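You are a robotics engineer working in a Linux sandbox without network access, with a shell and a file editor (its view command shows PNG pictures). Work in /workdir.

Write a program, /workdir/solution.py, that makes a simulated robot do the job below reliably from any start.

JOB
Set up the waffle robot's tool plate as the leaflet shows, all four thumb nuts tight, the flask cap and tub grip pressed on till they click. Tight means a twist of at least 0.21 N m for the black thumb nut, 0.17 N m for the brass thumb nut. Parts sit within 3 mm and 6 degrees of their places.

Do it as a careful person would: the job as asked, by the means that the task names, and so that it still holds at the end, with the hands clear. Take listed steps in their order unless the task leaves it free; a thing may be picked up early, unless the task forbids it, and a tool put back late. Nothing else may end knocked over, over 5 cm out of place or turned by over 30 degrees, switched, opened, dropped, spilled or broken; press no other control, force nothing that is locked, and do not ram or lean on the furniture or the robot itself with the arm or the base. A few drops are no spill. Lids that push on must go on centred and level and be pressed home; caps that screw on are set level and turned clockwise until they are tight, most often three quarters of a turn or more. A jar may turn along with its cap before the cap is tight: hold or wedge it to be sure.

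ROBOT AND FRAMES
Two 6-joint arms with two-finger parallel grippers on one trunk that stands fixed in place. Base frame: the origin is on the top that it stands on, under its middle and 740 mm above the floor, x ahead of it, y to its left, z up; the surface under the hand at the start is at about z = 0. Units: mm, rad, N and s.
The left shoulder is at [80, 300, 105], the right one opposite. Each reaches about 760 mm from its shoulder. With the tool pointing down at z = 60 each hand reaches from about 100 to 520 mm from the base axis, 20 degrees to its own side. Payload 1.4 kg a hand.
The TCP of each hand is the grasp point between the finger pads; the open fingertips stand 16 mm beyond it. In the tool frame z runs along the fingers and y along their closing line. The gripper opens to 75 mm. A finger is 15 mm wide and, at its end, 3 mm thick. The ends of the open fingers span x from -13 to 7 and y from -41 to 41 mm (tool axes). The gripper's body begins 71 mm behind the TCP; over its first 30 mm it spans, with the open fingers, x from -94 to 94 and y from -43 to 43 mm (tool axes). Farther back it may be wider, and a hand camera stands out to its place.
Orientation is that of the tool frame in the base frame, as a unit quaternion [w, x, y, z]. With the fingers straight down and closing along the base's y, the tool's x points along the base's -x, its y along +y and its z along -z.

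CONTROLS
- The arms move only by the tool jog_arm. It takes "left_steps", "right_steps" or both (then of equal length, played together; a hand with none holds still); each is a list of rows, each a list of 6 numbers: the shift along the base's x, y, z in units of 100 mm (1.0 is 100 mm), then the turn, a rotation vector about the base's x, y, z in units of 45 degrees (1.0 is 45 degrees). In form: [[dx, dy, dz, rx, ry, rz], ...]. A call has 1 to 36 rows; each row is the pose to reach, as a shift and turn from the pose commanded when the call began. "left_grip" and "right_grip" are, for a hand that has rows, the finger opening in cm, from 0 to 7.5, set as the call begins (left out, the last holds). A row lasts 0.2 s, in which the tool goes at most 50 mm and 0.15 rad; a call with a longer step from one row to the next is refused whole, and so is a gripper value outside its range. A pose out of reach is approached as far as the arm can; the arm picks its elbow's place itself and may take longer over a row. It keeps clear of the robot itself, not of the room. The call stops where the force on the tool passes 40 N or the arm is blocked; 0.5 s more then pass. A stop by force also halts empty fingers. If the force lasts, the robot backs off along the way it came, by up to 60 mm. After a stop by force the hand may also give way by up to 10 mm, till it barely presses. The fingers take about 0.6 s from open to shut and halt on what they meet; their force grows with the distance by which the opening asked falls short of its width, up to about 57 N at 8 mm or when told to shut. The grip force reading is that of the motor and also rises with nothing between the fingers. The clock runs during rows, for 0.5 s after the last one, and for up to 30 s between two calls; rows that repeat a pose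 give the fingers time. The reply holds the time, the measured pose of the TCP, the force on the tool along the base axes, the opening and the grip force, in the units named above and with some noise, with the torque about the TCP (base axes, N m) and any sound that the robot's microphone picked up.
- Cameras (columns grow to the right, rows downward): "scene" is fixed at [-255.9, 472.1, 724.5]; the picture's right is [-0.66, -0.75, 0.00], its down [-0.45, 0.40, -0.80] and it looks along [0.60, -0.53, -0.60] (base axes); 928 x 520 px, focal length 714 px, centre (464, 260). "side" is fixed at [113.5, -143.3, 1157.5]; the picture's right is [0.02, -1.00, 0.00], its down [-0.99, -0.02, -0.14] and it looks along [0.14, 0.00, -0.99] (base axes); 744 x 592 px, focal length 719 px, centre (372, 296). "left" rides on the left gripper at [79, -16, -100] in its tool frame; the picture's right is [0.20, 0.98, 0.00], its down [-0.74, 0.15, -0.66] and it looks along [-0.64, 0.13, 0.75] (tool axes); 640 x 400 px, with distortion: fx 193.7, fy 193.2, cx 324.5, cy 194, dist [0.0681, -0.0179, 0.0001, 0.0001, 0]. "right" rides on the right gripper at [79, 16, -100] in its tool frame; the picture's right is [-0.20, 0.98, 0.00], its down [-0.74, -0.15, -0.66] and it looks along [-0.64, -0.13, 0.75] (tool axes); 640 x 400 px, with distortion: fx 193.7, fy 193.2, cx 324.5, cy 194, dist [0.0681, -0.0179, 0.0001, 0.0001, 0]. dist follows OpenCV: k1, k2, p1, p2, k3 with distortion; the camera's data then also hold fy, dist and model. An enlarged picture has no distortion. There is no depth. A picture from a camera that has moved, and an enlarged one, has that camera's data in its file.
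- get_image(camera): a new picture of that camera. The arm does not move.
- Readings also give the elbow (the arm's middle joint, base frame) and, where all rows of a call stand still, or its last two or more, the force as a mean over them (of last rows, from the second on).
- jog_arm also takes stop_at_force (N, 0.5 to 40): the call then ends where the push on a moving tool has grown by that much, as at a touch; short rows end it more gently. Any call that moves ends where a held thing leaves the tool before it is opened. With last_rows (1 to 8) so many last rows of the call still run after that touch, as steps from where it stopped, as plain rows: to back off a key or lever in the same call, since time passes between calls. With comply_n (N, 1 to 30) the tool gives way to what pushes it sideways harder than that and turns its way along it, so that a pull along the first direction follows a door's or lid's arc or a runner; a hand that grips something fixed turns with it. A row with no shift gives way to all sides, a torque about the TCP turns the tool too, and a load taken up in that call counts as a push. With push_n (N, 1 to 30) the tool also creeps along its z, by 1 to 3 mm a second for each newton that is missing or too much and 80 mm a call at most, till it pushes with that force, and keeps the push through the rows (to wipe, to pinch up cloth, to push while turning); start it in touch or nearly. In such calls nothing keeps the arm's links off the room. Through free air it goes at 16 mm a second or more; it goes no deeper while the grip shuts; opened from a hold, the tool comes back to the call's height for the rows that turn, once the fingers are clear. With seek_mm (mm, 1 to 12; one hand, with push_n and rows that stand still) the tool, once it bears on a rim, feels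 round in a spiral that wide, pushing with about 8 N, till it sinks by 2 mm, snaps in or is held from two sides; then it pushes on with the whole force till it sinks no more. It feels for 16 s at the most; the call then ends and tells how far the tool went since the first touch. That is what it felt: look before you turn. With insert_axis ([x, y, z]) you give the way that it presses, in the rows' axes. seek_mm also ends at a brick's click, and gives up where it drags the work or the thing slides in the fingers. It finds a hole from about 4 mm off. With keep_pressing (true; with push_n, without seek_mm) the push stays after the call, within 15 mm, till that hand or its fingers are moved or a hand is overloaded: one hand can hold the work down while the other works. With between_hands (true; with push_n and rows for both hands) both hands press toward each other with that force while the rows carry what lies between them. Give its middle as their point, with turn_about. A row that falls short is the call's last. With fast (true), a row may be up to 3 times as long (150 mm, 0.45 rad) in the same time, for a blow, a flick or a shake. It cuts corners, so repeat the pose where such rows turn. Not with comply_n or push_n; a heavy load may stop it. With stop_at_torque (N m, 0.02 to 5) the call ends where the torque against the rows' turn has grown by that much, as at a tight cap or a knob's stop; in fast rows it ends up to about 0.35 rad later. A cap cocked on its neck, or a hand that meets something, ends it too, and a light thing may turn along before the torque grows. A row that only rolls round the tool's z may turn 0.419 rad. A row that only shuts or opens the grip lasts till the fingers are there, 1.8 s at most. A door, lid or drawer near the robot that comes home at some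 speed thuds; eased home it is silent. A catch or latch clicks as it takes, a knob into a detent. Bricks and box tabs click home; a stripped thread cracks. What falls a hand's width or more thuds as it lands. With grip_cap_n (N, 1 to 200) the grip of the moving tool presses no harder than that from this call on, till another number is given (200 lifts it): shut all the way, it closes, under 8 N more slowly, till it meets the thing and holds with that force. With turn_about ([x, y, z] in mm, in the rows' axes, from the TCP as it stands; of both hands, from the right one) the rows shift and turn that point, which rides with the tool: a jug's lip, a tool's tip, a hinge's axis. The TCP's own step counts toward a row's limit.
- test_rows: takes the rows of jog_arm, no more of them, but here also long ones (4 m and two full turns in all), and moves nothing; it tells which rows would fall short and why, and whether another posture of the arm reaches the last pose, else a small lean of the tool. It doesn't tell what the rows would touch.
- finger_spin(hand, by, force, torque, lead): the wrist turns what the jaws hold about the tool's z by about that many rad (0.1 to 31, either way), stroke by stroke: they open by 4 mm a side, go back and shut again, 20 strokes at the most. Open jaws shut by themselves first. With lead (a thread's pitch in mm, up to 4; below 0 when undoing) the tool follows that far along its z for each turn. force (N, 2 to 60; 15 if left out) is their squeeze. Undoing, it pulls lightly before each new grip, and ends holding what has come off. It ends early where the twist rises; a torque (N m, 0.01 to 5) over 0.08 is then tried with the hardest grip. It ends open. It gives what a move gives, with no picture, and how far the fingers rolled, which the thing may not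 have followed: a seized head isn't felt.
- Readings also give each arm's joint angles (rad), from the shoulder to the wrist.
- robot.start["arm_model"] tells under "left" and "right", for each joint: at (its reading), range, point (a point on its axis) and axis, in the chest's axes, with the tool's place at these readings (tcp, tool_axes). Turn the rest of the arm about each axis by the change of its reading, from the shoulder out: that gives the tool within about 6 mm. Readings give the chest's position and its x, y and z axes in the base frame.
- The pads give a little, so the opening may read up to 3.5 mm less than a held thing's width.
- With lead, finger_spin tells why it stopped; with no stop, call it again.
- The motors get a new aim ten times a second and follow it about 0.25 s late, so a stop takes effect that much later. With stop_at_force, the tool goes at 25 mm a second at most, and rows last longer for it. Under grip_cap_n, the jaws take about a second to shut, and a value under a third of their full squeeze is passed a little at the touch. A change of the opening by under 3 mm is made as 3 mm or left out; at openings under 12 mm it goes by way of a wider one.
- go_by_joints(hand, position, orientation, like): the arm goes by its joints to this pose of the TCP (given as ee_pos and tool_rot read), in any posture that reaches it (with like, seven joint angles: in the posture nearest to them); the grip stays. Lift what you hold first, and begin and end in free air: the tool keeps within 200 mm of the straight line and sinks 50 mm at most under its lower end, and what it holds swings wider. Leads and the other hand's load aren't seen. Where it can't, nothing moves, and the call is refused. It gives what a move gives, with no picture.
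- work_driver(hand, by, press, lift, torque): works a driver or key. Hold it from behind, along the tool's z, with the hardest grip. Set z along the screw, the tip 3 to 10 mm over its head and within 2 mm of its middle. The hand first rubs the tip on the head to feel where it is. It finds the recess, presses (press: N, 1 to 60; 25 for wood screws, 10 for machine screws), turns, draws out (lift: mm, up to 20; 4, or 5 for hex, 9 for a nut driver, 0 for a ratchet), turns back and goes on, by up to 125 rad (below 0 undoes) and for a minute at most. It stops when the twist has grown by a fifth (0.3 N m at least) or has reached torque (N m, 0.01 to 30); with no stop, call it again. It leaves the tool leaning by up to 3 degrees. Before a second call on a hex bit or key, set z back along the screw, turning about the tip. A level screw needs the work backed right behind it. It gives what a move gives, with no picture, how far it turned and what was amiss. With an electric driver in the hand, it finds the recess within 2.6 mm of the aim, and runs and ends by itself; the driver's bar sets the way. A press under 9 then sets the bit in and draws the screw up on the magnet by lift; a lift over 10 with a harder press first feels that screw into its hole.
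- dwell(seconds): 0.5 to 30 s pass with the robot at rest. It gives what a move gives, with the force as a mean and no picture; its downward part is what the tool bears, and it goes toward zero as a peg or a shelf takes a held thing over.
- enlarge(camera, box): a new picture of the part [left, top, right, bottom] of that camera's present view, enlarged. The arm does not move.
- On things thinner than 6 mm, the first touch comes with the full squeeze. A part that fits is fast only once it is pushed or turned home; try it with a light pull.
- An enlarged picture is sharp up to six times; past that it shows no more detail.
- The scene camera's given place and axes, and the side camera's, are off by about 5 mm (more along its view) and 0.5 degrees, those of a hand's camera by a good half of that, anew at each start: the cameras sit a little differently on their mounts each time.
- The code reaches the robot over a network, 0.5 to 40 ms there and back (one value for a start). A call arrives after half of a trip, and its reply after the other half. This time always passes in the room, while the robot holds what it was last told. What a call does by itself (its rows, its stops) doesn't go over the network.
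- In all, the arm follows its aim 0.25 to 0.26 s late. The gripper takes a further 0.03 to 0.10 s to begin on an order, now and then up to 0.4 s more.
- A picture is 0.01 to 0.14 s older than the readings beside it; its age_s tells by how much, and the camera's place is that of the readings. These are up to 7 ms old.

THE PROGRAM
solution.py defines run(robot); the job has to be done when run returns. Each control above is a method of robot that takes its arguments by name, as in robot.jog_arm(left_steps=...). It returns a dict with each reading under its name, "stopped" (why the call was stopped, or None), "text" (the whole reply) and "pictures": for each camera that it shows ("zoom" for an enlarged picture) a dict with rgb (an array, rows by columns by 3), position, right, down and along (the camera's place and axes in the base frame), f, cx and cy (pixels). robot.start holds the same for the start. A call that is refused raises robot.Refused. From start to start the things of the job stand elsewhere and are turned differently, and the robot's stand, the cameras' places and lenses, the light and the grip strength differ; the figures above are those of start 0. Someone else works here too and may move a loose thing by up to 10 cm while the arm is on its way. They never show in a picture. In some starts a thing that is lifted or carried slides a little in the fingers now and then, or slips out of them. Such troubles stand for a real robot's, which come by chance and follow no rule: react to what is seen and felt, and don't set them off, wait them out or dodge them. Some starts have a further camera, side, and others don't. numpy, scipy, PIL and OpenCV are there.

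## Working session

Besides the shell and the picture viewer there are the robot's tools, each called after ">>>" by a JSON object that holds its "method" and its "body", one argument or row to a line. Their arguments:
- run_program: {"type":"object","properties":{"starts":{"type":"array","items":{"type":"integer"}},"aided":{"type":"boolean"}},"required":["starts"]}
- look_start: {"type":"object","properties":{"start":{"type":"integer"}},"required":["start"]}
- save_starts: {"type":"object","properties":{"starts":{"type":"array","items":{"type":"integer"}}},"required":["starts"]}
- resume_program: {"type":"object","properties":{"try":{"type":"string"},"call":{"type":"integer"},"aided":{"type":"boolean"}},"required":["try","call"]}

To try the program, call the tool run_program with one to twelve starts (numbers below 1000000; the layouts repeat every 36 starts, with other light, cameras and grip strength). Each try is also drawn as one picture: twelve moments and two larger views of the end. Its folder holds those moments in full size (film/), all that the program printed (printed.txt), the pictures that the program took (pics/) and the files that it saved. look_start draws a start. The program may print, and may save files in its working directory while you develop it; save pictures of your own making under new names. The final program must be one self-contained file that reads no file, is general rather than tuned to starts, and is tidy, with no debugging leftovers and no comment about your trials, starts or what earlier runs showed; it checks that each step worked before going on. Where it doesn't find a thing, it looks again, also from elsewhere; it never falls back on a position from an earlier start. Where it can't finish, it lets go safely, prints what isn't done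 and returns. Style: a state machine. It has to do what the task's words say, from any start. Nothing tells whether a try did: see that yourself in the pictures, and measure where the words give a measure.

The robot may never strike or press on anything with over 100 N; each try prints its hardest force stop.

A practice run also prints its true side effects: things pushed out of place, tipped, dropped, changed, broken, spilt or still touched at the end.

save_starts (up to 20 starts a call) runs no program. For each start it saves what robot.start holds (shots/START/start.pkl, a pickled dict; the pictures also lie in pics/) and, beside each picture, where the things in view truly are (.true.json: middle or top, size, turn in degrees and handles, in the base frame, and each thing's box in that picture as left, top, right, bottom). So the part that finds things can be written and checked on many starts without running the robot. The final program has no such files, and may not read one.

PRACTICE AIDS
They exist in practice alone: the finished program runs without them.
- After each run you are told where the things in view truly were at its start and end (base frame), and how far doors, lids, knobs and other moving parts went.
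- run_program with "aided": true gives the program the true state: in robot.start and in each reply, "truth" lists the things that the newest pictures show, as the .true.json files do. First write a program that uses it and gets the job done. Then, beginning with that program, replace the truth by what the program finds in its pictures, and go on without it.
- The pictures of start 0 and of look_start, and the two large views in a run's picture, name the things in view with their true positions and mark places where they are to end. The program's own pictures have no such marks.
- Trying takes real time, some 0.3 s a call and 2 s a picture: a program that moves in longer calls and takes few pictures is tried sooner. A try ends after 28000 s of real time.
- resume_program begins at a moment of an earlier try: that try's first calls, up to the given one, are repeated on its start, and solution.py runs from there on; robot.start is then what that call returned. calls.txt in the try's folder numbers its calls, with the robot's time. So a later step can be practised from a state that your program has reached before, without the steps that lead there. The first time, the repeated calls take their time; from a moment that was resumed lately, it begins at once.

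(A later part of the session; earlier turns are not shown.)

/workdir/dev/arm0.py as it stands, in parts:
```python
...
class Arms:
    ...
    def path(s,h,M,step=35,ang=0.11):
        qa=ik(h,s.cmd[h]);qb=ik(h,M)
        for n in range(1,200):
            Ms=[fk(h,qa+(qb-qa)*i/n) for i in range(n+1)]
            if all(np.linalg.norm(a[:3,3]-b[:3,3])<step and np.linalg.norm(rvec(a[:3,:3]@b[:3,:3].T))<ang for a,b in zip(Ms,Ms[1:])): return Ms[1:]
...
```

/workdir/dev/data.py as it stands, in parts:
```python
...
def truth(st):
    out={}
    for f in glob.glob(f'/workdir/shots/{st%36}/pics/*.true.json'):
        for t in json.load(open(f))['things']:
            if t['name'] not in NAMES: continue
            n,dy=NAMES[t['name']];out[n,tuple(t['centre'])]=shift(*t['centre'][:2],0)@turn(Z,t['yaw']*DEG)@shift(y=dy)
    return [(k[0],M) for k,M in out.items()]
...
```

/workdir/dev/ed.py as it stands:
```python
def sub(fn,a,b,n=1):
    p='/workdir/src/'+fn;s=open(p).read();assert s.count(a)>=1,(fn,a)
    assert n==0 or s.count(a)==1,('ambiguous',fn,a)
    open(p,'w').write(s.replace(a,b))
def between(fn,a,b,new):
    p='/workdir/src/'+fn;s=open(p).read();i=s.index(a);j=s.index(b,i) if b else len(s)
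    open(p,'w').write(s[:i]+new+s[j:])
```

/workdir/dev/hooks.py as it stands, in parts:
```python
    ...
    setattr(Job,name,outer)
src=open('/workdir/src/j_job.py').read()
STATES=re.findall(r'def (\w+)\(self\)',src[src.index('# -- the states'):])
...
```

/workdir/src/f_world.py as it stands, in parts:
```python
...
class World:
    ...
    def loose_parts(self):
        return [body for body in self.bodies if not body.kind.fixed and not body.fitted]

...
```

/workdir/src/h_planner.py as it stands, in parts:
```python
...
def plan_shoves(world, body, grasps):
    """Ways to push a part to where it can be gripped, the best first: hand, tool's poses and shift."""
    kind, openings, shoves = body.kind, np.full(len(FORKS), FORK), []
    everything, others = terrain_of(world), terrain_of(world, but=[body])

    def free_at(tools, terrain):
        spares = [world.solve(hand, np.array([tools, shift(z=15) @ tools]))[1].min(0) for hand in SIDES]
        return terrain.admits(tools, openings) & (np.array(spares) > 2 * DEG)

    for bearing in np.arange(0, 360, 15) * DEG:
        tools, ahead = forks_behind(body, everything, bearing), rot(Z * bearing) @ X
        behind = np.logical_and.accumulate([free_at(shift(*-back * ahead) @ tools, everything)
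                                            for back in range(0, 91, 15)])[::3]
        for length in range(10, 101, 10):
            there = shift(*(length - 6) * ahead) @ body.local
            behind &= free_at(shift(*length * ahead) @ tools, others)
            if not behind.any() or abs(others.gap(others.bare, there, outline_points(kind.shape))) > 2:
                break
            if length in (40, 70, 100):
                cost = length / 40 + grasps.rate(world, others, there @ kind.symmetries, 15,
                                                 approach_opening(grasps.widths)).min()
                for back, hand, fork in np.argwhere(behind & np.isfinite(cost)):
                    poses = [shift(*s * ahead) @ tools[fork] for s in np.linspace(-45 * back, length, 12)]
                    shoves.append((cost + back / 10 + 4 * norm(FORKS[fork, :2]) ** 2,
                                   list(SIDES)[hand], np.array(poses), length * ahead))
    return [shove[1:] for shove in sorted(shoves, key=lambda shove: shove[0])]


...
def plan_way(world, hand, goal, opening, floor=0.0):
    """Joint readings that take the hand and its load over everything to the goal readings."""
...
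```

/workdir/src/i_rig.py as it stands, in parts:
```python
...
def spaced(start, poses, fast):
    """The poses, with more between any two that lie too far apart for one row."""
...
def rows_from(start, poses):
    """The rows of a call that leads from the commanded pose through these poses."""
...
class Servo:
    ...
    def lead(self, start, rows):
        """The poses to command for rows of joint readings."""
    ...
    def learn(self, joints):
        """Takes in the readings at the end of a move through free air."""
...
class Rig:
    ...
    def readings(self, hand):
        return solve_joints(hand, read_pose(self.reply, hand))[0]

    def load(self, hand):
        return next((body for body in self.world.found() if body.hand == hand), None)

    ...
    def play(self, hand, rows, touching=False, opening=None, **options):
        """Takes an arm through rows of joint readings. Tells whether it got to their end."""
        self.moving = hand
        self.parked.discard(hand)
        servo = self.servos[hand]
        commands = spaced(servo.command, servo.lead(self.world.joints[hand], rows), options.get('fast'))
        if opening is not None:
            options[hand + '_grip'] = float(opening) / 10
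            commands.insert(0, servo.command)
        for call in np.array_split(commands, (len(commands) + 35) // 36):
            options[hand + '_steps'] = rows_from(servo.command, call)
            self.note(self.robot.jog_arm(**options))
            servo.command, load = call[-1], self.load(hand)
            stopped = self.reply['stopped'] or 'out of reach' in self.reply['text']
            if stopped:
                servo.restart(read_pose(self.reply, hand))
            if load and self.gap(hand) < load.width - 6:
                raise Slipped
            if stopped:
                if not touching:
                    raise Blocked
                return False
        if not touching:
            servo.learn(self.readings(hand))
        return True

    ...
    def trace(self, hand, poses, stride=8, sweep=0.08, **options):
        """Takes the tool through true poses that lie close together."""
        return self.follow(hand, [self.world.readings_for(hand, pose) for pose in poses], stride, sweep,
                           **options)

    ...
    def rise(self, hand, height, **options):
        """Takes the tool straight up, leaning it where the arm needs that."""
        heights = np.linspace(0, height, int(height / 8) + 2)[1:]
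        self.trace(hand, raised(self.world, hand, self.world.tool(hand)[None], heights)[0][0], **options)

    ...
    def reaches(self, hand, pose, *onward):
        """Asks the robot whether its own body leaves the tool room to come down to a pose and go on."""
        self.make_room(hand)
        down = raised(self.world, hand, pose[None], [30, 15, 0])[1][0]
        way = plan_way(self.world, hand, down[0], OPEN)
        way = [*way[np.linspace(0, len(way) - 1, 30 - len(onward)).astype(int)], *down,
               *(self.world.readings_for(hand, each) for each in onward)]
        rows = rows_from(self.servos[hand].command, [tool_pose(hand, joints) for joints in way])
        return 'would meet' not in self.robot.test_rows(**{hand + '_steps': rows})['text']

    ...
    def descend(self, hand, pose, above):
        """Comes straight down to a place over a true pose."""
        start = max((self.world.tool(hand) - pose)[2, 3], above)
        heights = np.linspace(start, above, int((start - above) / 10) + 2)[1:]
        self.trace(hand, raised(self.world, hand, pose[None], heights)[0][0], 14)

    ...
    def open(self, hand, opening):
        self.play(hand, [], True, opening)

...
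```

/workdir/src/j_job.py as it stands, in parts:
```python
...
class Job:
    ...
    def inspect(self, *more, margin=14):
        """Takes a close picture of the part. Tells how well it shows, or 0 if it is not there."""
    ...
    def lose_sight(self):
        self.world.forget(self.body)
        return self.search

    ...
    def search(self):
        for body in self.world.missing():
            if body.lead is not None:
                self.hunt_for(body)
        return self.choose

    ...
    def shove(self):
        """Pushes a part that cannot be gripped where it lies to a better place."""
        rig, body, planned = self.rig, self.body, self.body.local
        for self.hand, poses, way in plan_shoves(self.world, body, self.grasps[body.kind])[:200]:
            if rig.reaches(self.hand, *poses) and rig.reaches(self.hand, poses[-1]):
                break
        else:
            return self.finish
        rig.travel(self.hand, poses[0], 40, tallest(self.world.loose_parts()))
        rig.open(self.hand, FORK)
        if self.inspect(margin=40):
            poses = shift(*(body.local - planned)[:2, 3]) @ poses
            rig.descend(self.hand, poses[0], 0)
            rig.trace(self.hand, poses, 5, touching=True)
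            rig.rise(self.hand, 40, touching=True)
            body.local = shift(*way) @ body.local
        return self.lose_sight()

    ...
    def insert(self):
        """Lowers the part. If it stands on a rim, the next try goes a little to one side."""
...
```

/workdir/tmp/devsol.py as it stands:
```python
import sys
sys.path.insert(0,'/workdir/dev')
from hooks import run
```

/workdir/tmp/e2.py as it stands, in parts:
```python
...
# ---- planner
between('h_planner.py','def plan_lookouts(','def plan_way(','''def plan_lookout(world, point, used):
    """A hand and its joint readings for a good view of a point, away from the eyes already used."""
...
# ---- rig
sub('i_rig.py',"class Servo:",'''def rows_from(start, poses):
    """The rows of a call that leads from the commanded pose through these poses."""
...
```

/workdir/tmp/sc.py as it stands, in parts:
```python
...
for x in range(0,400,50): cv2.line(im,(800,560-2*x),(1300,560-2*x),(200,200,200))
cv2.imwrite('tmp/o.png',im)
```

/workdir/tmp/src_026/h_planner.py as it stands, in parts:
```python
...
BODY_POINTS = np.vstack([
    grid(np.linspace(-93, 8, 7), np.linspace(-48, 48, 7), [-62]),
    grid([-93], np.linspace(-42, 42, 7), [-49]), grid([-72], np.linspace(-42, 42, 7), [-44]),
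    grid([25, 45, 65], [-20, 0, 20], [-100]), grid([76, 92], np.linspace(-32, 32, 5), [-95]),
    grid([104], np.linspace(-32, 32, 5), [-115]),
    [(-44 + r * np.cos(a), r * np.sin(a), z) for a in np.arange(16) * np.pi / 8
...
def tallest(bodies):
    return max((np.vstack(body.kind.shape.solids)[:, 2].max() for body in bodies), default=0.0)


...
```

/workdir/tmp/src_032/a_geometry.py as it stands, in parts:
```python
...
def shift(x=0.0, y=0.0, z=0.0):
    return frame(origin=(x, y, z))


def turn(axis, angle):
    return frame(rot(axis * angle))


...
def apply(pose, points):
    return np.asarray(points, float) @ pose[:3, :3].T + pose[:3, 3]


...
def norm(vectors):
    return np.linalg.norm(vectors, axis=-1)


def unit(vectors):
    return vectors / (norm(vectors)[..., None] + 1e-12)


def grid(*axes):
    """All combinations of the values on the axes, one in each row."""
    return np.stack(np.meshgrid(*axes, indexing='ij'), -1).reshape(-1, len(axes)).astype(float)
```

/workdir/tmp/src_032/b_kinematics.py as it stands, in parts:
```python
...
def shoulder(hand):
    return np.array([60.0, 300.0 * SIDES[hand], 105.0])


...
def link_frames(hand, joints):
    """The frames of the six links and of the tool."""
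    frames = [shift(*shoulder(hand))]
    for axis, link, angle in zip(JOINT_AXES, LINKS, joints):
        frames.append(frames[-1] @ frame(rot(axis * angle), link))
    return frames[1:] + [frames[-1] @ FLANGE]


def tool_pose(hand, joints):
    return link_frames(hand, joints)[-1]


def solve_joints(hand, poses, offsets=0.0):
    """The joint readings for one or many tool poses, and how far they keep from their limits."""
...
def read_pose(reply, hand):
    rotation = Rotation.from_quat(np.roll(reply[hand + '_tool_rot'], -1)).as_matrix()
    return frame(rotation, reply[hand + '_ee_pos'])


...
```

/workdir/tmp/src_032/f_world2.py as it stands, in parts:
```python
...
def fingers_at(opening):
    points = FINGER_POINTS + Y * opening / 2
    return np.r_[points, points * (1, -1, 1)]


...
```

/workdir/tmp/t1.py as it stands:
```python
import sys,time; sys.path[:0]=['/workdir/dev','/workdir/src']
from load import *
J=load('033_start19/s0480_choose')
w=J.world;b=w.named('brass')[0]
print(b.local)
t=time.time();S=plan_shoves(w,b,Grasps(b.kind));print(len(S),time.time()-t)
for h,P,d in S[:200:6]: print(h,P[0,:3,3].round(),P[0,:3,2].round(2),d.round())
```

```bash
cd /workdir && grep -l "jog_ar.*would meet" runs/*/log.txt; grep -c "test_rows" runs/03[0-3]*/log.txt runs/02[5-9]*/log.txt | grep -v ":0"; cat src/b_kinematics.py; ls runs | tr '\n' ' '
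```

```text
runs/025_start3/log.txt
runs/028_start13/log.txt
runs/033_start16/log.txt
runs/038_start19/log.txt
runs/032_start13/log.txt:1
runs/033_start49/log.txt:1
runs/029_start13/log.txt:650
from a_geometry import *

# -------------------------------------------------------------------------------- kinematics
# The joints are counted as yaw, shoulder, elbow, pitch, swing and roll. With all at zero the
# upper arm stands upright, the forearm points ahead and the fingers point down.

SIDES = {'left': 1, 'right': -1}
FINGERS_DOWN = np.diag([-1.0, 1.0, -1.0, 1.0])
JOINT_AXES = np.array([Z, Y, Y, Y, X, Z])
UPPER_ARM, FOREARM, WRIST, TCP = 264.0, (245.0, 0.0, 60.0), 74.0, (-44.0, 0.0, -166.3)
LINKS = np.array([(0, 0, 0), (20, 0, 0), (0, 0, UPPER_ARM), FOREARM, (0, 0, -WRIST), (0, 0, 0)])
JOINT_LOW = np.array([-2.58, -1.536, -1.536, -3.107, -1.536, -2.059])
JOINT_HIGH = np.array([2.58, 2.059, 1.483, -0.035, 1.536, 2.059])
FLANGE = shift(*TCP) @ FINGERS_DOWN


def shoulder(hand):
    return np.array([60.0, 300.0 * SIDES[hand], 105.0])


def posture(hand, degrees):
    """Joint readings from those of the right arm, in degrees."""
    return np.array(degrees) * DEG * (1 if hand == 'right' else np.array([-1, 1, 1, 1, -1, -1]))


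def link_frames(hand, joints):
    """The frames of the six links and of the tool."""
    frames = [shift(*shoulder(hand))]
    for axis, link, angle in zip(JOINT_AXES, LINKS, joints):
        frames.append(frames[-1] @ frame(rot(axis * angle), link))
    return frames[1:] + [frames[-1] @ FLANGE]


def tool_pose(hand, joints):
    return link_frames(hand, joints)[-1]


def solve_joints(hand, poses, offsets=0.0):
    """The joint readings for one or many tool poses, and how far they keep from their limits."""
    links = poses @ inv(FLANGE)
    x, y, z = np.moveaxis(links[..., :3, 3] - shoulder(hand), -1, 0)
    yaw = np.arctan2(y, x)
    cos, sin = np.cos(yaw)[..., None], np.sin(yaw)[..., None]
    ahead = cos * links[..., 0, :3] + sin * links[..., 1, :3]
    aside = cos * links[..., 1, :3] - sin * links[..., 0, :3]
    swing = np.arcsin(np.clip(-aside[..., 2], -1, 1))
    roll = np.arctan2(aside[..., 0], aside[..., 1])
    pitch = np.arctan2(ahead[..., 2], links[..., 2, 2])
    out = np.hypot(x, y) - LINKS[1, 0] + WRIST * np.sin(pitch)
    up = z + WRIST * np.cos(pitch)
    forearm = norm(FOREARM)
    cosine = (out ** 2 + up ** 2 - UPPER_ARM ** 2 - forearm ** 2) / (2 * UPPER_ARM * forearm)
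    bend = np.arccos(np.clip(cosine, -1, 1))
    lean = np.arctan2(out, up) - np.arctan2(forearm * np.sin(bend),
                                            UPPER_ARM + forearm * np.cos(bend))
    elbow = bend - np.arctan2(FOREARM[0], FOREARM[2])
    joints = np.stack([yaw, lean, elbow, pitch - lean - elbow, swing, roll], -1) - offsets
    spare = np.minimum(joints - JOINT_LOW, JOINT_HIGH - joints).min(-1)
    return joints, np.minimum(spare, (bend - 20 * DEG) / 3)


def gravity_torques(frames):
    """Roughly what the arm's own weight asks of each joint (N m)."""
    masses = ((1.2, (0, 0, 132)), (1.0, (120, 0, 50)), (0.4, (0, 0, 0)), (0.4, (0, 0, 0)),
              (0.7, (-10, 0, -70)))
    torques, weight, moment = np.zeros(6), 0.0, np.zeros(3)
    for joint in range(5, 0, -1):
        mass, centre = masses[joint - 1]
        weight += mass
        moment += mass * apply(frames[joint], centre)
        arm = moment - weight * frames[joint][:3, 3]
        axis = frames[joint][:3, :3] @ JOINT_AXES[joint]
        torques[joint] = 9.81e-3 * (axis[1] * arm[0] - axis[0] * arm[1])
    return torques


def read_pose(reply, hand):
    rotation = Rotation.from_quat(np.roll(reply[hand + '_tool_rot'], -1)).as_matrix()
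    return frame(rotation, reply[hand + '_ee_pos'])


def camera_mount(hand):
    """The hand camera's frame (right, down, along) in the tool frame."""
    side = SIDES[hand]
    along = unit(np.array([-0.6428, 0.1333 * side, 0.7543]))
    down = unit(np.cross(along, (0.203 * side, 0.9792, 0)))
    return frame(np.c_[np.cross(down, along), down, along], (78.7, -16.3 * side, -99.7))
002_start0 003_start3 004_start0 005_start0 005_start14 006_start0 007_start0 007_start7 008_start1 008_start10 008_start11 008_start12 008_start13 008_start2 008_start3 008_start4 008_start5 008_start6 008_start8 008_start9 009_start5 010_start5 011_start5 012_start5 013_start5 014_start5 015_start1 015_start2 015_start3 015_start5 016_start0 016_start3 016_start5 016_start6 017_start0 018_start6 019_start6 020_start0 021_start0 022_start0 023_start0 023_start3 023_start5 023_start6 024_start5 024_start6 025_start0 025_start3 025_start5 025_start6 026_start1 026_start2 026_start4 026_start7 026_start8 026_start9 027_start1 028_start10 028_start11 028_start12 028_start13 028_start14 028_start15 029_start13 030_start12 031_start14 032_start13 033_start16 033_start17 033_start18 033_start19 033_start37 033_start49 033_start50 034_start19 035_start19 036_start19 037_start19 038_start19 
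```

```bash
cd /workdir && python3 - <<'EOF'
import sys; sys.path[:0]=['dev','src']
from data import *
import numpy as np
for st in range(20):
    T=truth(st)
    L=T if isinstance(T,list) else T
    if st==0: print(type(T), str(T)[:600])
EOF
ls runs/038_start19 runs/038_start19/film | head -40
```

```text
<class 'list'> [('dock', array([[ -0.97,  -0.24,   0.  , 307.35],
       [  0.24,  -0.97,   0.  , 100.32],
       [  0.  ,   0.  ,   1.  ,   0.  ],
       [  0.  ,   0.  ,   0.  ,   1.  ]])), ('holder', array([[ -0.96,   0.29,   0.  , 149.04],
       [ -0.29,  -0.96,   0.  , -80.3 ],
       [  0.  ,   0.  ,   1.  ,   0.  ],
       [  0.  ,   0.  ,   0.  ,   1.  ]])), ('cradle', array([[  -0.14,   -0.99,    0.  ,  243.77],
       [   0.99,   -0.14,    0.  , -408.83],
       [   0.  ,    0.  ,    1.  ,    0.  ],
       [   0.  ,    0.  ,    0.  ,    1.  ]])), ('body', array([[ -0.91,  -0.42,   0.  , 505.  ],
 
runs/038_start19:
calls.txt
film
film.png
log.txt
pics
printed.txt
s0480_choose.pkl
s0505_back_off.pkl
s0511_choose.pkl
solution.py
v131.jpg

runs/038_start19/film:
00_742s.png
01_742s.png
02_742s.png
03_781s.png
04_781s.png
05_781s.png
06_781s.png
07_781s.png
08_781s.png
09_787s.png
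10_787s.png
11_787s.png
```

```bash
cd /workdir && grep -h "jog_ar.*would meet" runs/025_start3/log.txt runs/028_start13/log.txt runs/033_start16/log.txt | sed -E 's/row ([0-9]+), [0-9, ]+ \(row/row \1.. (row/' | cut -c1-260 | head -8; grep -n "def block_robot" -A22 src/d_views.py; grep -n "def links" -A6 src/f_world.py
cat > solution.py <<'EOF'
import sys,time,re,pickle
sys.path[:0]=['/workdir/src']
from i_rig import *
def run(robot):
    rng=np.random.default_rng(int(abs(robot.start['left_force'][0]*1000+robot.start['left_ee_pos'][0]*10))+int(time.time()))
    hand='left';T0=read_pose(robot.start,hand);q0=solve_joints(hand,T0)[0];out=[];t0=time.time()
    while time.time()-t0<500:
        if rng.random()<0.75:
            a=rng.uniform(-2.2,2.2);r=rng.uniform(50,170);p=shoulder(hand)*(1,1,0)+(r*np.cos(a),r*np.sin(a),rng.uniform(10,230))
        else:
            p=np.array([rng.uniform(40,170),rng.uniform(-150,200),rng.uniform(10,230)])
        az=rng.uniform(0,7);T=shift(*p)@turn(np.array([np.cos(az),np.sin(az),0]),rng.uniform(0,1.0))@turn(Z,rng.uniform(0,2*np.pi))@FINGERS_DOWN
        q,sp=solve_joints(hand,T)
        if not sp>0.03: continue
        a=unit((p-shoulder(hand))*(1,1,0))
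        mid=shift(*a*140)@T if rng.random()<0.7 else shift(*(a*60+120*Z))@T
        qm,sp=solve_joints(hand,mid)
        if not sp>0.03: continue
        Q=np.r_[np.linspace(q0,qm,11)[1:],np.linspace(qm,q,27)[1:]]
        rows=rows_from(T0,[tool_pose(hand,j) for j in Q])
        try: t=robot.test_rows(left_steps=rows)['text']
        except robot.Refused as e: continue
        out.append((Q,t))
    pickle.dump(out,open('self.pkl','wb'));print(len(out))
EOF
```

```text
[406|594s]     jog_ar l 23 [42.7 -502.4 -80.7]  -> [311.6 115.6 237.4] F [0 0 1] M [-0.02 0.00 -0.02] gap 37.3 0.1  left hand out of reach, approached as far as the arm can: row 18 (row 18: the arm would meet the other arm; short by 14.0 mm and 0.052 rad) t503
[502|1047s]     jog_ar r 3 [-1.4 -0.4 -29.9]  -> [237.6 -193.3 48.1] F [0 1 2] M [-0.07 0.04 -0.03] gap 64.0 0.1  right hand out of reach, approached as far as the arm can: row 2 (row 2: the arm would meet the robot's body; short by 6.0 mm and 0.0 rad) t802
[504|1049s]     jog_ar r 3 [-1.1 -0.7 -17.5]  -> [237.5 -193.4 48.1] F [-0 -0 1] M [-0.03 0.03 -0.01] gap 64.0 0.2  right hand out of reach, approached as far as the arm can: row 1 (row 1: the arm would meet the robot's body; short by 3.0 mm and 0.0 rad) t803
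[505|1049s]     jog_ar r 3 [-2.4 -0.9 -15.1]  -> [237.5 -193.4 48.0] F [0 0 2] M [0.00 0.05 -0.04] gap 64.0 0.0  right hand out of reach, approached as far as the arm can: row 2 (row 2: the arm would meet the robot's body; short by 9.0 mm and 0.0 rad) t804
[506|1050s]     jog_ar r 3 [-3.3 -1.8 -14.4]  -> [237.4 -193.4 48.0] F [-0 0 1] M [-0.05 0.05 -0.01] gap 64.0 0.0  right hand out of reach, approached as far as the arm can: row 2 (row 2: the arm would meet the robot's body; short by 8.0 mm and 0.0 rad) t805
[507|1051s]     jog_ar r 4 [-5.3 -3.0 -17.3]  -> [237.4 -193.4 47.9] F [-1 1 2] M [-0.01 0.05 -0.01] gap 64.0 0.0  right hand out of reach, approached as far as the arm can: row 2 (row 2: the arm would meet the robot's body; short by 7.0 mm and 0.0 rad) t806
[526|1095s]     jog_ar r 19 [-33.2 365.9 -254.4]  -> [229.5 -228.4 95.6] F [3 1 3] M [-0.04 0.07 0.03] gap 63.4 0.0  right hand out of reach, approached as far as the arm can: row 16 (row 16: the arm would meet the robot's body; short by 5.0 mm and 0.017 rad) 
[529|1098s]     jog_ar r 5 [-8.5 19.4 -26.4]  -> [226.0 -205.6 85.2] F [2 -1 2] M [0.01 0.03 0.03] gap 63.4 0.0  right hand out of reach, approached as far as the arm can: row 4 (row 4: the arm would meet the robot's body; short by 4.0 mm and 0.0 rad) t853
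259:def block_robot(view, links):
260-    """Marks where the arms (their links' frames, by hand) and the camera pole hide the table."""
261-    rods = [((0, 0, 0), (0, 0, 60), 60), ((0, 0, 60), (-300, 0, 800), 35)]
262-    for hand, frames in links.items():
263-        yaw, upper, elbow, pitch, swing, roll, tool = frames[:, :3, 3]
264-        rods += [(yaw * (1, 1, 0), yaw, 48), (upper, elbow, 55)]
265-        if hand != view.camera:
266-            knee = apply(frames[2], (20, 0, 60))
267-            rods += [(elbow, knee, 60), (knee, pitch, 45), (pitch, swing, 50),
268-                     (swing, apply(frames[4], (90, 0, 0)), 40),
269-                     (roll, apply(frames[6], (-44, 0, -75)), 50),
270-                     (apply(frames[6], (-30, -45, -60)), apply(frames[6], (-30, 45, -60)), 50),
271-                     (apply(frames[6], (0, -25, -10)), apply(frames[6], (0, 25, -10)), 30),
272-                     (apply(frames[6], (0, 0, -115)), apply(frames[6], (88, 0, -111)), 32)]
273-    for start, end, radius in rods:
274-        stops = np.linspace(start, end, 5)
275-        for pair in zip(stops, stops[1:]):
276-            view.fill(view.blocked, np.vstack([ball_points(stop, radius) for stop in pair]))
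110:    def links(self, hand, joints=None):
111-        """The true frames of an arm's links and tool."""
112-        joints = self.joints[hand] if joints is None else joints
113-        frames = self.base(hand) @ link_frames(hand, joints + self.joint_errors(hand, joints)[0])
114-        frames[-1] = frames[-1] @ self.tip(hand)
115-        return frames
116-
```

>>> {"method": "run_program", "body": {
  "starts": [0,1]
}}

```text
start 0: the program ran to its end; ended at 26 s after 1636 calls; force stops 0; side effects: none; picture: runs/039_start0/film.png
truly, at the start (base frame, mm): fork dock middle [314.0, 127.0, 6.0], turned 166.0 degrees; flask holder middle [141.0, -54.0, 18.0], turned -163.0 degrees; tub cradle middle [271.0, -405.0, 8.0], turned 98.0 degrees; fork body middle [505.0, -20.0, 23.0], turned 155.0 degrees; fork skewer middle [426.0, 231.0, 6.0], turned -14.0 degrees; fork skewer middle [514.0, 221.0, 6.0], turned -39.0 degrees; fork clamp middle [475.0, 112.0, 8.0], turned -95.0 degrees; small flask middle [545.0, -540.0, 46.0], turned 49.0 degrees; small batter tub middle [212.0, -540.0, 23.0], turned -19.0 degrees; corded pull block middle [476.0, -190.0, 16.0], turned -13.0 degrees; oil brush middle [542.0, -457.0, 36.0], turned -129.0 degrees; black thumb nut middle [479.0, 48.0, 8.0], turned -101.0 degrees; black thumb nut middle [216.0, 111.0, 8.0], turned 154.0 degrees; black thumb nut middle [158.0, -241.0, 8.0], turned -20.0 degrees; brass thumb nut middle [507.0, -111.0, 8.0], turned -60.0 degrees; flask cap middle [437.0, -118.0, 9.0], turned -78.0 degrees
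truly, at the end (base frame, mm): fork dock middle [314.0, 127.0, 6.0], turned 166.0 degrees; flask holder middle [141.0, -54.0, 18.0], turned -163.0 degrees; tub cradle middle [271.0, -405.0, 8.0], turned 98.0 degrees; fork body middle [505.0, -20.0, 23.0], turned 155.0 degrees; fork skewer middle [426.0, 231.0, 6.0], turned -14.0 degrees; fork skewer middle [514.0, 221.0, 6.0], turned -39.0 degrees; fork clamp middle [475.0, 112.0, 8.0], turned -95.0 degrees; small flask middle [545.0, -540.0, 46.0], turned 49.0 degrees; small batter tub middle [212.0, -540.0, 23.0], turned -19.0 degrees; corded pull block middle [476.0, -190.0, 16.0], turned -13.0 degrees; oil brush middle [542.0, -457.0, 36.0], turned -129.0 degrees; black thumb nut middle [479.0, 48.0, 8.0], turned -101.0 degrees; black thumb nut middle [216.0, 111.0, 8.0], turned 154.0 degrees; black thumb nut middle [158.0, -241.0, 8.0], turned -20.0 degrees; brass thumb nut middle [507.0, -111.0, 8.0], turned -60.0 degrees; flask cap middle [437.0, -118.0, 9.0], turned -78.0 degrees
1636

start 1: the program ran to its end; ended at 23 s after 1602 calls; force stops 0; side effects: none; picture: runs/039_start1/film.png
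truly, at the start (base frame, mm): fork dock middle [332.0, 377.0, 6.0], turned -80.0 degrees; flask holder middle [268.0, 626.0, 18.0], turned -165.0 degrees; tub cradle middle [170.0, -101.0, 8.0], turned 100.0 degrees; fork body middle [117.0, 131.0, 23.0], turned 12.0 degrees; fork skewer middle [414.0, 515.0, 6.0], turned 143.0 degrees; fork skewer middle [183.0, 412.0, 6.0], turned -171.0 degrees; fork clamp middle [469.0, 330.0, 8.0], turned 134.0 degrees; small flask middle [388.0, -140.0, 46.0], turned 65.0 degrees; small batter tub middle [327.0, -298.0, 23.0], turned 3.0 degrees; corded pull block middle [199.0, -233.0, 16.0], turned 53.0 degrees; oil brush middle [318.0, -53.0, 36.0], turned -138.0 degrees; black thumb nut middle [435.0, 219.0, 8.0], turned 15.0 degrees; black thumb nut middle [404.0, -64.0, 8.0], turned -154.0 degrees; black thumb nut middle [564.0, -76.0, 8.0], turned 136.0 degrees; brass thumb nut middle [318.0, -128.0, 8.0], turned 63.0 degrees; flask cap middle [461.0, 114.0, 9.0], turned 127.0 degrees
truly, at the end (base frame, mm): fork dock middle [332.0, 377.0, 6.0], turned -80.0 degrees; flask holder middle [268.0, 626.0, 18.0], turned -165.0 degrees; tub cradle middle [170.0, -101.0, 8.0], turned 100.0 degrees; fork body middle [117.0, 131.0, 23.0], turned 12.0 degrees; fork skewer middle [414.0, 515.0, 6.0], turned 143.0 degrees; fork skewer middle [183.0, 412.0, 6.0], turned -171.0 degrees; fork clamp middle [469.0, 330.0, 8.0], turned 134.0 degrees; small flask middle [388.0, -140.0, 46.0], turned 65.0 degrees; small batter tub middle [327.0, -298.0, 23.0], turned 3.0 degrees; corded pull block middle [199.0, -233.0, 16.0], turned 53.0 degrees; oil brush middle [318.0, -53.0, 36.0], turned -138.0 degrees; black thumb nut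 middle [435.0, 219.0, 8.0], turned 15.0 degrees; black thumb nut middle [404.0, -64.0, 8.0], turned -154.0 degrees; black thumb nut middle [564.0, -76.0, 8.0], turned 136.0 degrees; brass thumb nut middle [318.0, -128.0, 8.0], turned 63.0 degrees; flask cap middle [461.0, 114.0, 9.0], turned 127.0 degrees
1602
```

```bash
cd /workdir && cp tmp/devsol.py solution.py && cat > tmp/self1.py <<'EOF'
import sys,re,pickle,collections
sys.path[:0]=['/workdir/src']
from i_rig import *
D=pickle.load(open('runs/039_start0/self.pkl','rb'))+pickle.load(open('runs/039_start1/self.pkl','rb'))
why=collections.Counter();free=[];hit=[];last=[];first=[]
for Q,t in D:
    m=re.search(r'\(row (\d+): ([^;]*); short by ([\d.]+) mm and ([\d.]+)',t)
    if not m: why['ok']+=1;free+=list(Q[10::5]);continue
    why[m[2]]+=1;k=int(m[1])-1
    free+=list(Q[10:max(k-1,0):5])
    if "robot's body" in m[2] and k>0:
        hit.append(Q[k]);last.append(Q[k-1]);first.append(k)
print(why,len(free),len(hit),np.bincount(first))
pickle.dump((np.array(free),np.array(hit),np.array(last)),open('tmp/self.pkl','wb'))
import matplotlib; matplotlib.use('Agg'); import matplotlib.pyplot as plt
free,hit=np.array(free),np.array(hit)
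fig,ax=plt.subplots(2,3,figsize=(15,9))
for a,(i,j) in zip(ax.flat,[(0,1),(1,2),(2,3),(3,5),(3,4),(4,5)]):
    a.plot(free[:,i]/DEG,free[:,j]/DEG,'g.',ms=1);a.plot(hit[:,i]/DEG,hit[:,j]/DEG,'r.',ms=3);a.set_xlabel('j%d'%i);a.set_ylabel('j%d'%j)
plt.tight_layout();plt.savefig('tmp/o.png',dpi=80)
EOF
python3 tmp/self1.py
```

```text
Counter({"the arm would meet the robot's body": 1867, 'ok': 1330, 'the arm would meet the other arm': 41}) 12934 1867 [  0   0   0   0   0   0  24 117 151 181  13  11  14  15  20  18  29  30
  24  29  43  41  49  58  58  65  64  80  98  75  85  85  92  84  94 120]Traceback (most recent call last):
  File "/workdir/tmp/self1.py", line 15, in <module>
    import matplotlib; matplotlib.use('Agg'); import matplotlib.pyplot as plt
    ^^^^^^^^^^^^^^^^^
ModuleNotFoundError: No module named 'matplotlib'
```

```bash
cd /workdir && cat > tmp/self2.py <<'EOF'
import sys,re,pickle,collections
sys.path[:0]=['/workdir/src']
from i_rig import *
free,hit,last=pickle.load(open('tmp/self.pkl','rb'))
def seg(P,a,b):
    t=np.clip((P-a)@(b-a)/((b-a)@(b-a)),0,1);return norm(P-a-t[:,None]*(b-a))
G={'palm':BODY_POINTS[:63],'cam':BODY_POINTS[63:87],'motor':BODY_POINTS[87:103],'fing':fingers_at(75)[::3]}
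def feats(q):
    F=link_frames('left',q);T=F[-1];o=[f[:3,3] for f in F]
    S={'col':(o[0]*(1,1,0),o[0]),'upper':(o[1],o[2]),'fore':(apply(F[2],(20,0,60)),apply(F[2],(200,0,60))),'trunk':(np.zeros(3),np.array([0,0,105.])),'mast':(np.array([0,0,60.]),np.array([-300,0,800.]))}
    return [seg(apply(T,P),*s).min() for P in G.values() for s in S.values()]
N=[g+'-'+s for g in G for s in('col','upper','fore','trunk','mast')]
Ff=np.array([feats(q) for q in free]);Fh=np.array([feats(q) for q in hit])
pickle.dump((N,Ff,Fh),open('tmp/self2.pkl','wb'))
lo=np.percentile(Ff,0.05,axis=0);left=np.ones(len(Fh),bool)
for i,n in enumerate(N): print(n,np.percentile(Ff[:,i],[0,.1,1,5]).round(),'hits below',[(Fh[:,i]<lo[i]+d).sum() for d in (0,10,20,30)])
for d in (0,10,20,30): print(d,((Fh<lo+d).any(1)).mean(),((Ff<lo+d).any(1)).mean())
EOF
python3 tmp/self2.py
```

```text
palm-col [51. 67. 82. 97.] hits below [np.int64(41), np.int64(215), np.int64(511), np.int64(678)]
palm-upper [48. 56. 67. 81.] hits below [np.int64(38), np.int64(356), np.int64(553), np.int64(718)]
palm-fore [148. 155. 163. 172.] hits below [np.int64(1), np.int64(36), np.int64(135), np.int64(430)]
palm-trunk [20. 36. 57. 90.] hits below [np.int64(158), np.int64(242), np.int64(323), np.int64(376)]
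palm-mast [33. 44. 60. 89.] hits below [np.int64(270), np.int64(368), np.int64(428), np.int64(477)]
cam-col [23. 32. 53. 77.] hits below [np.int64(37), np.int64(69), np.int64(119), np.int64(276)]
cam-upper [ 3. 14. 30. 49.] hits below [np.int64(29), np.int64(69), np.int64(168), np.int64(441)]
cam-fore [102. 117. 128. 139.] hits below [np.int64(1), np.int64(15), np.int64(55), np.int64(149)]
cam-trunk [  7.  24.  64. 116.] hits below [np.int64(18), np.int64(32), np.int64(38), np.int64(54)]
cam-mast [  5.  21.  55. 103.] hits below [np.int64(36), np.int64(60), np.int64(80), np.int64(97)]
motor-col [ 14.  25.  64. 103.] hits below [np.int64(13), np.int64(23), np.int64(42), np.int64(59)]
motor-upper [ 5. 13. 46. 77.] hits below [np.int64(9), np.int64(32), np.int64(46), np.int64(76)]
motor-fore [ 73.  82.  90. 101.] hits below [np.int64(2), np.int64(38), np.int64(101), np.int64(243)]
motor-trunk [  4.  35.  83. 127.] hits below [np.int64(11), np.int64(22), np.int64(35), np.int64(54)]
motor-mast [  9.  23.  65. 115.] hits below [np.int64(24), np.int64(52), np.int64(69), np.int64(91)]
fing-col [47. 63. 74. 90.] hits below [np.int64(105), np.int64(335), np.int64(522), np.int64(692)]
fing-upper [45. 49. 59. 75.] hits below [np.int64(190), np.int64(370), np.int64(527), np.int64(665)]
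fing-fore [156. 165. 173. 182.] hits below [np.int64(1), np.int64(30), np.int64(105), np.int64(349)]
fing-trunk [22. 34. 55. 86.] hits below [np.int64(187), np.int64(273), np.int64(349), np.int64(398)]
fing-mast [37. 43. 62. 92.] hits below [np.int64(245), np.int64(323), np.int64(389), np.int64(439)]
0 0.3995715050883771 0.007731560228854183
10 0.6116764863417247 0.05033245708984073
20 0.7359400107123728 0.15146126488325343
30 0.9314408141403321 0.35959486624400805
```

```bash
cd /workdir && cat > tmp/self3.py <<'EOF'
import sys,re,pickle,collections
sys.path[:0]=['/workdir/src']
from i_rig import *
D=pickle.load(open('runs/039_start0/self.pkl','rb'))+pickle.load(open('runs/039_start1/self.pkl','rb'))
print(collections.Counter(re.sub(r'[\d.]+(, [\d]+)*','#',t)[:150] for Q,t in D).most_common(12))
free,hit,last=pickle.load(open('tmp/self.pkl','rb'))
fr=lambda Q:np.array([link_frames('left',q) for q in Q])
Ff,Fh,Fl=fr(free),fr(hit),fr(last)
pickle.dump((Ff,Fh,Fl),open('tmp/self3.pkl','wb'))
H=grid(range(-104,97,20),range(-60,61,20),range(-240,21,20))
def dist(F,name):
    P=np.einsum('nab,kb->nka',F[:,-1,:3].astype('f'),np.c_[H,np.ones(len(H))].astype('f'))
    a,b={'col':(F[:,0,:3,3]*(1,1,0),F[:,0,:3,3]),'low':(F[:,0,:3,3]*(1,1,0),F[:,0,:3,3]*(1,1,.5)),'upper':(F[:,1,:3,3],F[:,2,:3,3]),'trunk':(np.zeros((1,3)),np.array([[0,0,105.]])),
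      'mast':(np.array([[0,0,60.]]),np.array([[0,0,800.]])),'bar':(np.array([[0,-300,105.]]),np.array([[0,300,105.]]))}[name]
    a,d=a[:,None].astype('f'),(b-a)[:,None].astype('f');t=np.clip(((P-a)*d).sum(-1)/(d*d).sum(-1),0,1)
    return np.linalg.norm(P-a-t[...,None]*d,axis=-1)
C={}
for n in('col','low','upper','trunk','mast','bar'):
    lo=np.percentile(dist(Ff,n),0.03,axis=0);C[n]=lo,dist(Fh,n)<lo+3
left=np.ones(len(Fh),bool)
for _ in range(22):
    n=max(C,key=lambda n:C[n][1][left].sum(0).max());k=C[n][1][left].sum(0).argmax()
    c=C[n][1][left,k].sum();left&=~C[n][1][:,k];print(n,H[k],C[n][0][k].round(),c,left.sum())
EOF
python3 tmp/self3.py
```

```text
[("left hand would fall short: row # (row #: the arm would meet the robot's body; short by # mm and # rad; no clear posture reaches the last pose from he", 1650), ('every row is in reach', 1330), ("left hand would fall short: row # (row #: the arm would meet the robot's body; short by # mm and # rad; another posture of the arm reaches the last po", 217), ('left hand would fall short: row # (row #: the arm would meet the other arm; short by # mm and # rad; another posture of the arm reaches the last pose)', 24), ('left hand would fall short: row # (row #: the arm would meet the other arm; short by # mm and # rad; no clear posture reaches the last pose from here;', 11), ('left hand would fall short: row # (row #: the arm would meet the other arm; short by # mm and # rad; no clear posture reaches the last pose from here)', 6)]
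trunk [-24.   0. -60.] 89.0 283 1584
upper [  76.  -20. -120.] 61.0 237 1347
upper [-44.   0. -60.] 106.0 137 1210
col [  96.  -20. -100.] 67.0 126 1084
upper [ -4.  60. -60.] 55.0 97 987
upper [ -4. -40. -60.] 68.0 79 908
upper [-84.   0. -80.] 111.0 53 855
upper [  96.  -20. -120.] 47.0 47 808
mast [-24.   0. -40.] 52.0 38 770
col [ -4.  40. -20.] 76.0 35 735
trunk [-84. -40. -60.] 50.0 35 700
col [ 16. -60.   0.] 54.0 27 673
trunk [  56.  -20. -120.] 63.0 27 646
bar [ -44.   40. -160.] 71.0 24 622
trunk [ -4. -40. -20.] 52.0 22 600
upper [  96.  -40. -120.] 38.0 20 580
col [  96.    0. -120.] 58.0 19 561
col [-24.  60. -60.] 73.0 17 544
col [ 96. -20. -80.] 58.0 15 529
trunk [ -44.  -40. -140.] 61.0 13 516
mast [  36.  -20. -140.] 22.0 13 503
col [  16.  -40. -180.] 72.0 12 491
```

```bash
cd /workdir && cat > tmp/e1.py <<'EOF'
import sys; sys.path.insert(0,'/workdir/dev')
from ed import *
sub('h_planner.py','range(0, 91, 15)])[::3]','range(0, 181, 15)])[::3]')
sub('h_planner.py','cost + back / 10 + 4','cost - back / 10 + 4')
sub('i_rig.py','way = plan_way(self.world, hand, down[0], OPEN)','way = plan_way(self.world, hand, down[0], OPEN, tallest(self.world.loose_parts()))')
sub('i_rig.py','''        servo = self.servos[hand]
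        commands = spaced(servo.command, servo.lead(self.world.joints[hand], rows), options.get('fast'))
''','''        servo, start = self.servos[hand], self.world.joints[hand]
        commands = spaced(servo.command, servo.lead(start, rows), options.get('fast'))
''')
sub('i_rig.py','''            if stopped:
                if not touching:
                    raise Blocked
                return False
        if not touching:
            servo.learn(self.readings(hand))
        return True
''','''            if stopped and touching:
                return False
            if stopped:
                if not self.reply['stopped']:
                    self.retreat(hand, np.array([start, *rows]))
                raise Blocked
        if not touching:
            servo.learn(self.readings(hand))
        return True

    def retreat(self, hand, rows):
        """Goes back along rows that the arm could not follow to their end."""
        self.play(hand, rows[norm(rows - self.world.joints[hand]).argmin()::-1], True)
''')
sub('j_job.py','''            rig.trace(self.hand, poses, 5, touching=True)
            rig.rise(self.hand, 40, touching=True)
''','''            rig.trace(self.hand, poses, 5, touching=True)
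            rig.trace(self.hand, poses[::-1], touching=True)
            rig.rise(self.hand, 40, touching=True)
''')
sub('j_job.py','if rig.reaches(self.hand, *poses) and rig.reaches(self.hand, poses[-1]):','if rig.reaches(self.hand, *poses) and rig.reaches(self.hand, poses[0]):')
EOF
python3 tmp/e1.py; python3 tmp/t1.py | tail -22; cat tmp/lg.sh
```

```text
[[  0.98  -0.21  -0.   133.54]
 [  0.21   0.98  -0.   317.42]
 [  0.     0.     1.     0.01]
 [  0.     0.     0.     1.  ]]
78 3.0050692558288574
left [138. 113.  21.] [-0.5   0.   -0.87] [ 0. 70.  0.]
left [138. 148.  21.] [-0.5   0.   -0.87] [  0. 100.   0.]
left [138. 193.  21.] [-0.5   0.   -0.87] [  0. 100.   0.]
left [138. 205.  21.] [-0.5  -0.15 -0.85] [ 0. 70.  0.]
left [138. 239.  21.] [-0.5   0.15 -0.85] [ 0. 70.  0.]
left [138. 284.  21.] [-0.5   0.15 -0.85] [ 0. 70.  0.]
left [138. 240.  22.] [-0.5   0.3  -0.81] [  0. 100.   0.]
left [138. 476.  21.] [-0.5   0.   -0.87] [  -0. -100.    0.]
left [121. 347.  22.] [-0.28 -0.51 -0.81] [ 50. -87.   0.]
left [138. 341.  21.] [-0.5   0.   -0.87] [  -0. -100.    0.]
left [126. 339.  21.] [-0.51 -0.12 -0.85] [ 35. -61.   0.]
left [121. 347.  22.] [-0.28 -0.51 -0.81] [ 35. -61.   0.]
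left [129. 349.  21.] [-0.44 -0.27 -0.85] [ 18. -68.   0.]
#!/bin/bash
cat /workdir/runs/$1*/log.txt | cut -c1-${2:-250} | sed 's/jog_ar //' | paste -sd' ' | sed 's/\[[0-9]*|[0-9]*s\] *at/ at/g; s/\[\([0-9]*\)|[0-9]*s\] */\n\1 /g'
```

>>> {"method": "resume_program", "body": {
  "try": "033_start19",
  "call": 480
}}

```text
start 19: the program ran to its end; ended at 1268 s after 199 calls; force stops 0; side effects: none; picture: runs/040_start19/film.png
truly, at the start (base frame, mm): fork dock middle [259.0, 473.0, 6.0], turned 70.0 degrees; flask holder middle [478.0, 517.0, 18.0], turned -157.0 degrees; tub cradle middle [190.0, 43.0, 8.0], turned 79.0 degrees; fork body middle [372.0, 638.0, 23.0], turned 64.0 degrees; fork skewer middle [240.0, 681.0, 6.0], turned -76.0 degrees; fork skewer middle [385.0, 742.0, 6.0], turned -61.0 degrees; fork clamp middle [49.0, 495.0, 8.0], turned -143.0 degrees; small flask middle [619.0, -69.0, 46.0], turned 131.0 degrees; small batter tub middle [320.0, -178.0, 23.0], turned -36.0 degrees; corded pull block middle [441.0, 37.0, 16.0], turned 4.0 degrees; oil brush middle [430.0, 137.0, 36.0], turned 137.0 degrees; black thumb nut middle [430.0, 403.0, 8.0], turned 168.0 degrees; black thumb nut middle [521.0, 158.0, 8.0], turned 172.0 degrees; black thumb nut middle [502.0, 323.0, 8.0], turned -106.0 degrees; brass thumb nut middle [137.0, 319.0, 8.0], turned -2.0 degrees; flask cap middle [492.0, 243.0, 9.0], turned -94.0 degrees
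truly, at the end (base frame, mm): fork dock middle [276.0, 375.0, 18.0], turned -90.0 degrees; flask holder middle [279.0, 285.0, 30.0], turned -90.0 degrees; tub cradle middle [315.0, 200.0, 20.0], turned -90.0 degrees; fork body middle [304.0, 375.0, 38.0], turned -90.0 degrees; fork skewer middle [348.0, 394.0, 32.0], turned -90.0 degrees; fork skewer middle [348.0, 356.0, 32.0], turned -90.0 degrees; fork clamp middle [304.0, 375.0, 43.0], turned 90.0 degrees; small flask middle [619.0, -69.0, 46.0], turned 131.0 degrees; small batter tub middle [320.0, -178.0, 23.0], turned -36.0 degrees; corded pull block middle [441.0, 37.0, 16.0], turned 4.0 degrees; oil brush middle [430.0, 137.0, 36.0], turned 137.0 degrees; black thumb nut middle [237.0, 200.0, 30.0], turned 139.0 degrees; black thumb nut middle [237.0, 375.0, 30.0], turned 73.0 degrees; black thumb nut middle [237.0, 285.0, 30.0], turned -24.0 degrees; brass thumb nut middle [137.0, 319.0, 8.0], turned -2.0 degrees; flask cap middle [492.0, 243.0, 9.0], turned -94.0 degrees
Not done: brass nut, batter tub, flask, tub grip, flask cap, oil brush, pull block
real 660 cpu 170 MB 238
```

```bash
cd /workdir && tmp/lg.sh 040 900 | sed -E 's/row ([0-9]+), [0-9, ]+ \(row/row \1.. (row/' | grep -v test_rows | cut -c1-230 | head -34
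```

```text
480 CHOOSE brass nut try 1 missing [] 
480 SHOVE  
481 r 32 [53.5 -761.1 74.0]  -> [201.3 -539.3 305.9] F [1 0 -0] M [-0.03 -0.06 -0.01] gap 35.1 0.1   t753  at [3.8 -1.1 2.0] 
484 l 29 [-45.7 -413.1 -246.4]  -> [149.2 124.0 60.6] F [-1 1 1] M [0.00 0.07 0.03] gap 41.1 0.1   t760  at [-0.9 0.7 -1.3] 
485 l 1 [0.0 0.0 0.0] {'left_grip': 1.0} -> [149.9 124.4 59.9] F [-2 2 0] M [-0.02 0.02 0.02] gap 10.4 0.0   t761 
485 SEARCH  
486 l 29 [46.1 414.1 246.2]  -> [196.4 538.2 305.6] F [0 -0 -3] M [0.07 -0.02 0.02] gap 10.4 0.0   t768  at [-1.1 -0.0 1.7] 
487 r 34 [-52.1 725.2 -122.2]  -> [148.3 186.4 184.6] F [-1 -3 -1] M [-0.08 -0.02 0.02] gap 35.1 0.1   t775  at [1.9 -3.4 1.0] 
492 view 131 right holder 0.93 cradle 0.94 plate 0.91 dock 0.55 clamp 0.93 nut 0.91 nut 0.76 nut 0.93 body 0.83 skewer 0.94 skewer 0.58 
492 hunt brass 18 poses -> [133.1 319.6 -1.6][1 0 12] 0.87 37 False 2s 
493 r 17 [-1.8 37.2 43.6]  -> [146.1 223.9 225.2] F [4 8 4] M [-0.04 -0.05 0.00] gap 35.1 0.1   t783  at [0.1 0.4 -2.9] 
498 view 132 right plate 0.88 holder 0.81 dock 0.59 cradle 0.76 clamp 0.92 nut 0.81 nut 0.87 body 0.75 skewer 0.72 
498 hunt brass 33 poses -> [133.1 317.9 -0.2][1 0 12] 0.90 73 True 5s 
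498 CHOOSE brass nut try 2 missing [] 
498 SHOVE  
499 r 32 [53.4 -762.4 78.4]  -> [201.4 -539.3 304.8] F [2 -2 4] M [0.03 -0.03 -0.04] gap 35.1 0.0   t800  at [3.9 -1.1 0.9] 
502 l 29 [-47.0 -414.1 -246.1]  -> [148.4 124.1 60.5] F [-1 2 1] M [0.01 0.04 0.01] gap 10.4 0.0   t807  at [-1.3 0.8 -1.4] 
503 l 1 [0.0 0.0 0.0] {'left_grip': 1.0} -> [148.4 124.1 60.3] F [-1 2 -0] M [-0.01 0.05 0.01] gap 10.4 0.1   t808 
503 SEARCH  
504 l 29 [46.8 414.1 245.9]  -> [195.9 537.5 305.1] F [1 -1 -2] M [-0.02 0.01 -0.02] gap 10.4 0.0   t815  at [-1.6 -0.7 1.2] 
505 r 34 [-50.2 725.1 -121.3]  -> [148.9 185.8 183.1] F [2 1 2] M [-0.08 -0.01 0.03] gap 35.1 0.1   t823  at [2.5 -4.0 -0.5] 
510 view 133 right holder 0.93 plate 0.91 cradle 0.93 dock 0.53 clamp 0.94 nut 0.91 nut 0.94 nut 0.75 body 0.80 skewer 0.95 skewer 0.60 
510 hunt brass 20 poses -> [133.1 317.9 -0.3][0 0 12] 0.90 40 False 3s 
511 r 17 [-2.2 37.7 45.3]  -> [147.3 224.3 226.0] F [-1 -4 -3] M [0.05 -0.02 0.05] gap 35.1 0.1   t831  at [1.3 0.8 -2.1] 
516 view 134 right plate 0.87 holder 0.81 dock 0.55 clamp 0.92 cradle 0.76 nut 0.78 nut 0.86 body 0.76 skewer 0.77 
516 hunt brass 35 poses -> [133.0 317.7 -0.1][0 0 12] 0.92 76 True 6s 
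516 CHOOSE brass nut try 3 missing [] 
516 SHOVE  
517 r 32 [51.8 -762.2 78.2]  -> [199.6 -537.8 306.4] F [2 -1 2] M [-0.01 -0.07 0.00] gap 35.1 0.0   t848  at [2.1 0.4 2.5] 
520 l 29 [-45.8 -415.1 -245.8]  -> [149.0 122.1 60.3] F [1 0 1] M [0.02 0.02 0.01] gap 10.4 0.1   t855  at [-0.9 -1.3 -1.6] 
521 l 1 [0.0 0.0 0.0] {'left_grip': 1.0} -> [149.0 122.1 60.3] F [0 0 2] M [0.02 0.04 0.03] gap 10.4 0.0   t856 
521 SEARCH  
522 l 29 [44.4 414.6 246.1]  -> [194.8 537.7 306.4] F [1 1 3] M [-0.01 0.01 -0.09] gap 10.4 0.0   t863  at [-2.7 -0.5 2.5] 
```

```bash
cd /workdir && cat > tmp/e1.py <<'EOF'
import sys; sys.path.insert(0,'/workdir/dev')
from ed import *
between('j_job.py','        if self.inspect(margin=40):\n            poses = shift','    def approach','''        self.inspect(margin=40)
        poses = shift(*(body.local - planned)[:2, 3]) @ poses
        rig.descend(self.hand, poses[0], 0)
        rig.trace(self.hand, poses, 5, touching=True)
        rig.trace(self.hand, poses[::-1], touching=True)
        rig.rise(self.hand, 40, touching=True)
        body.local = shift(*way) @ body.local
        return self.lose_sight()

''')
EOF
python3 tmp/e1.py
```

```text
(no output)
```

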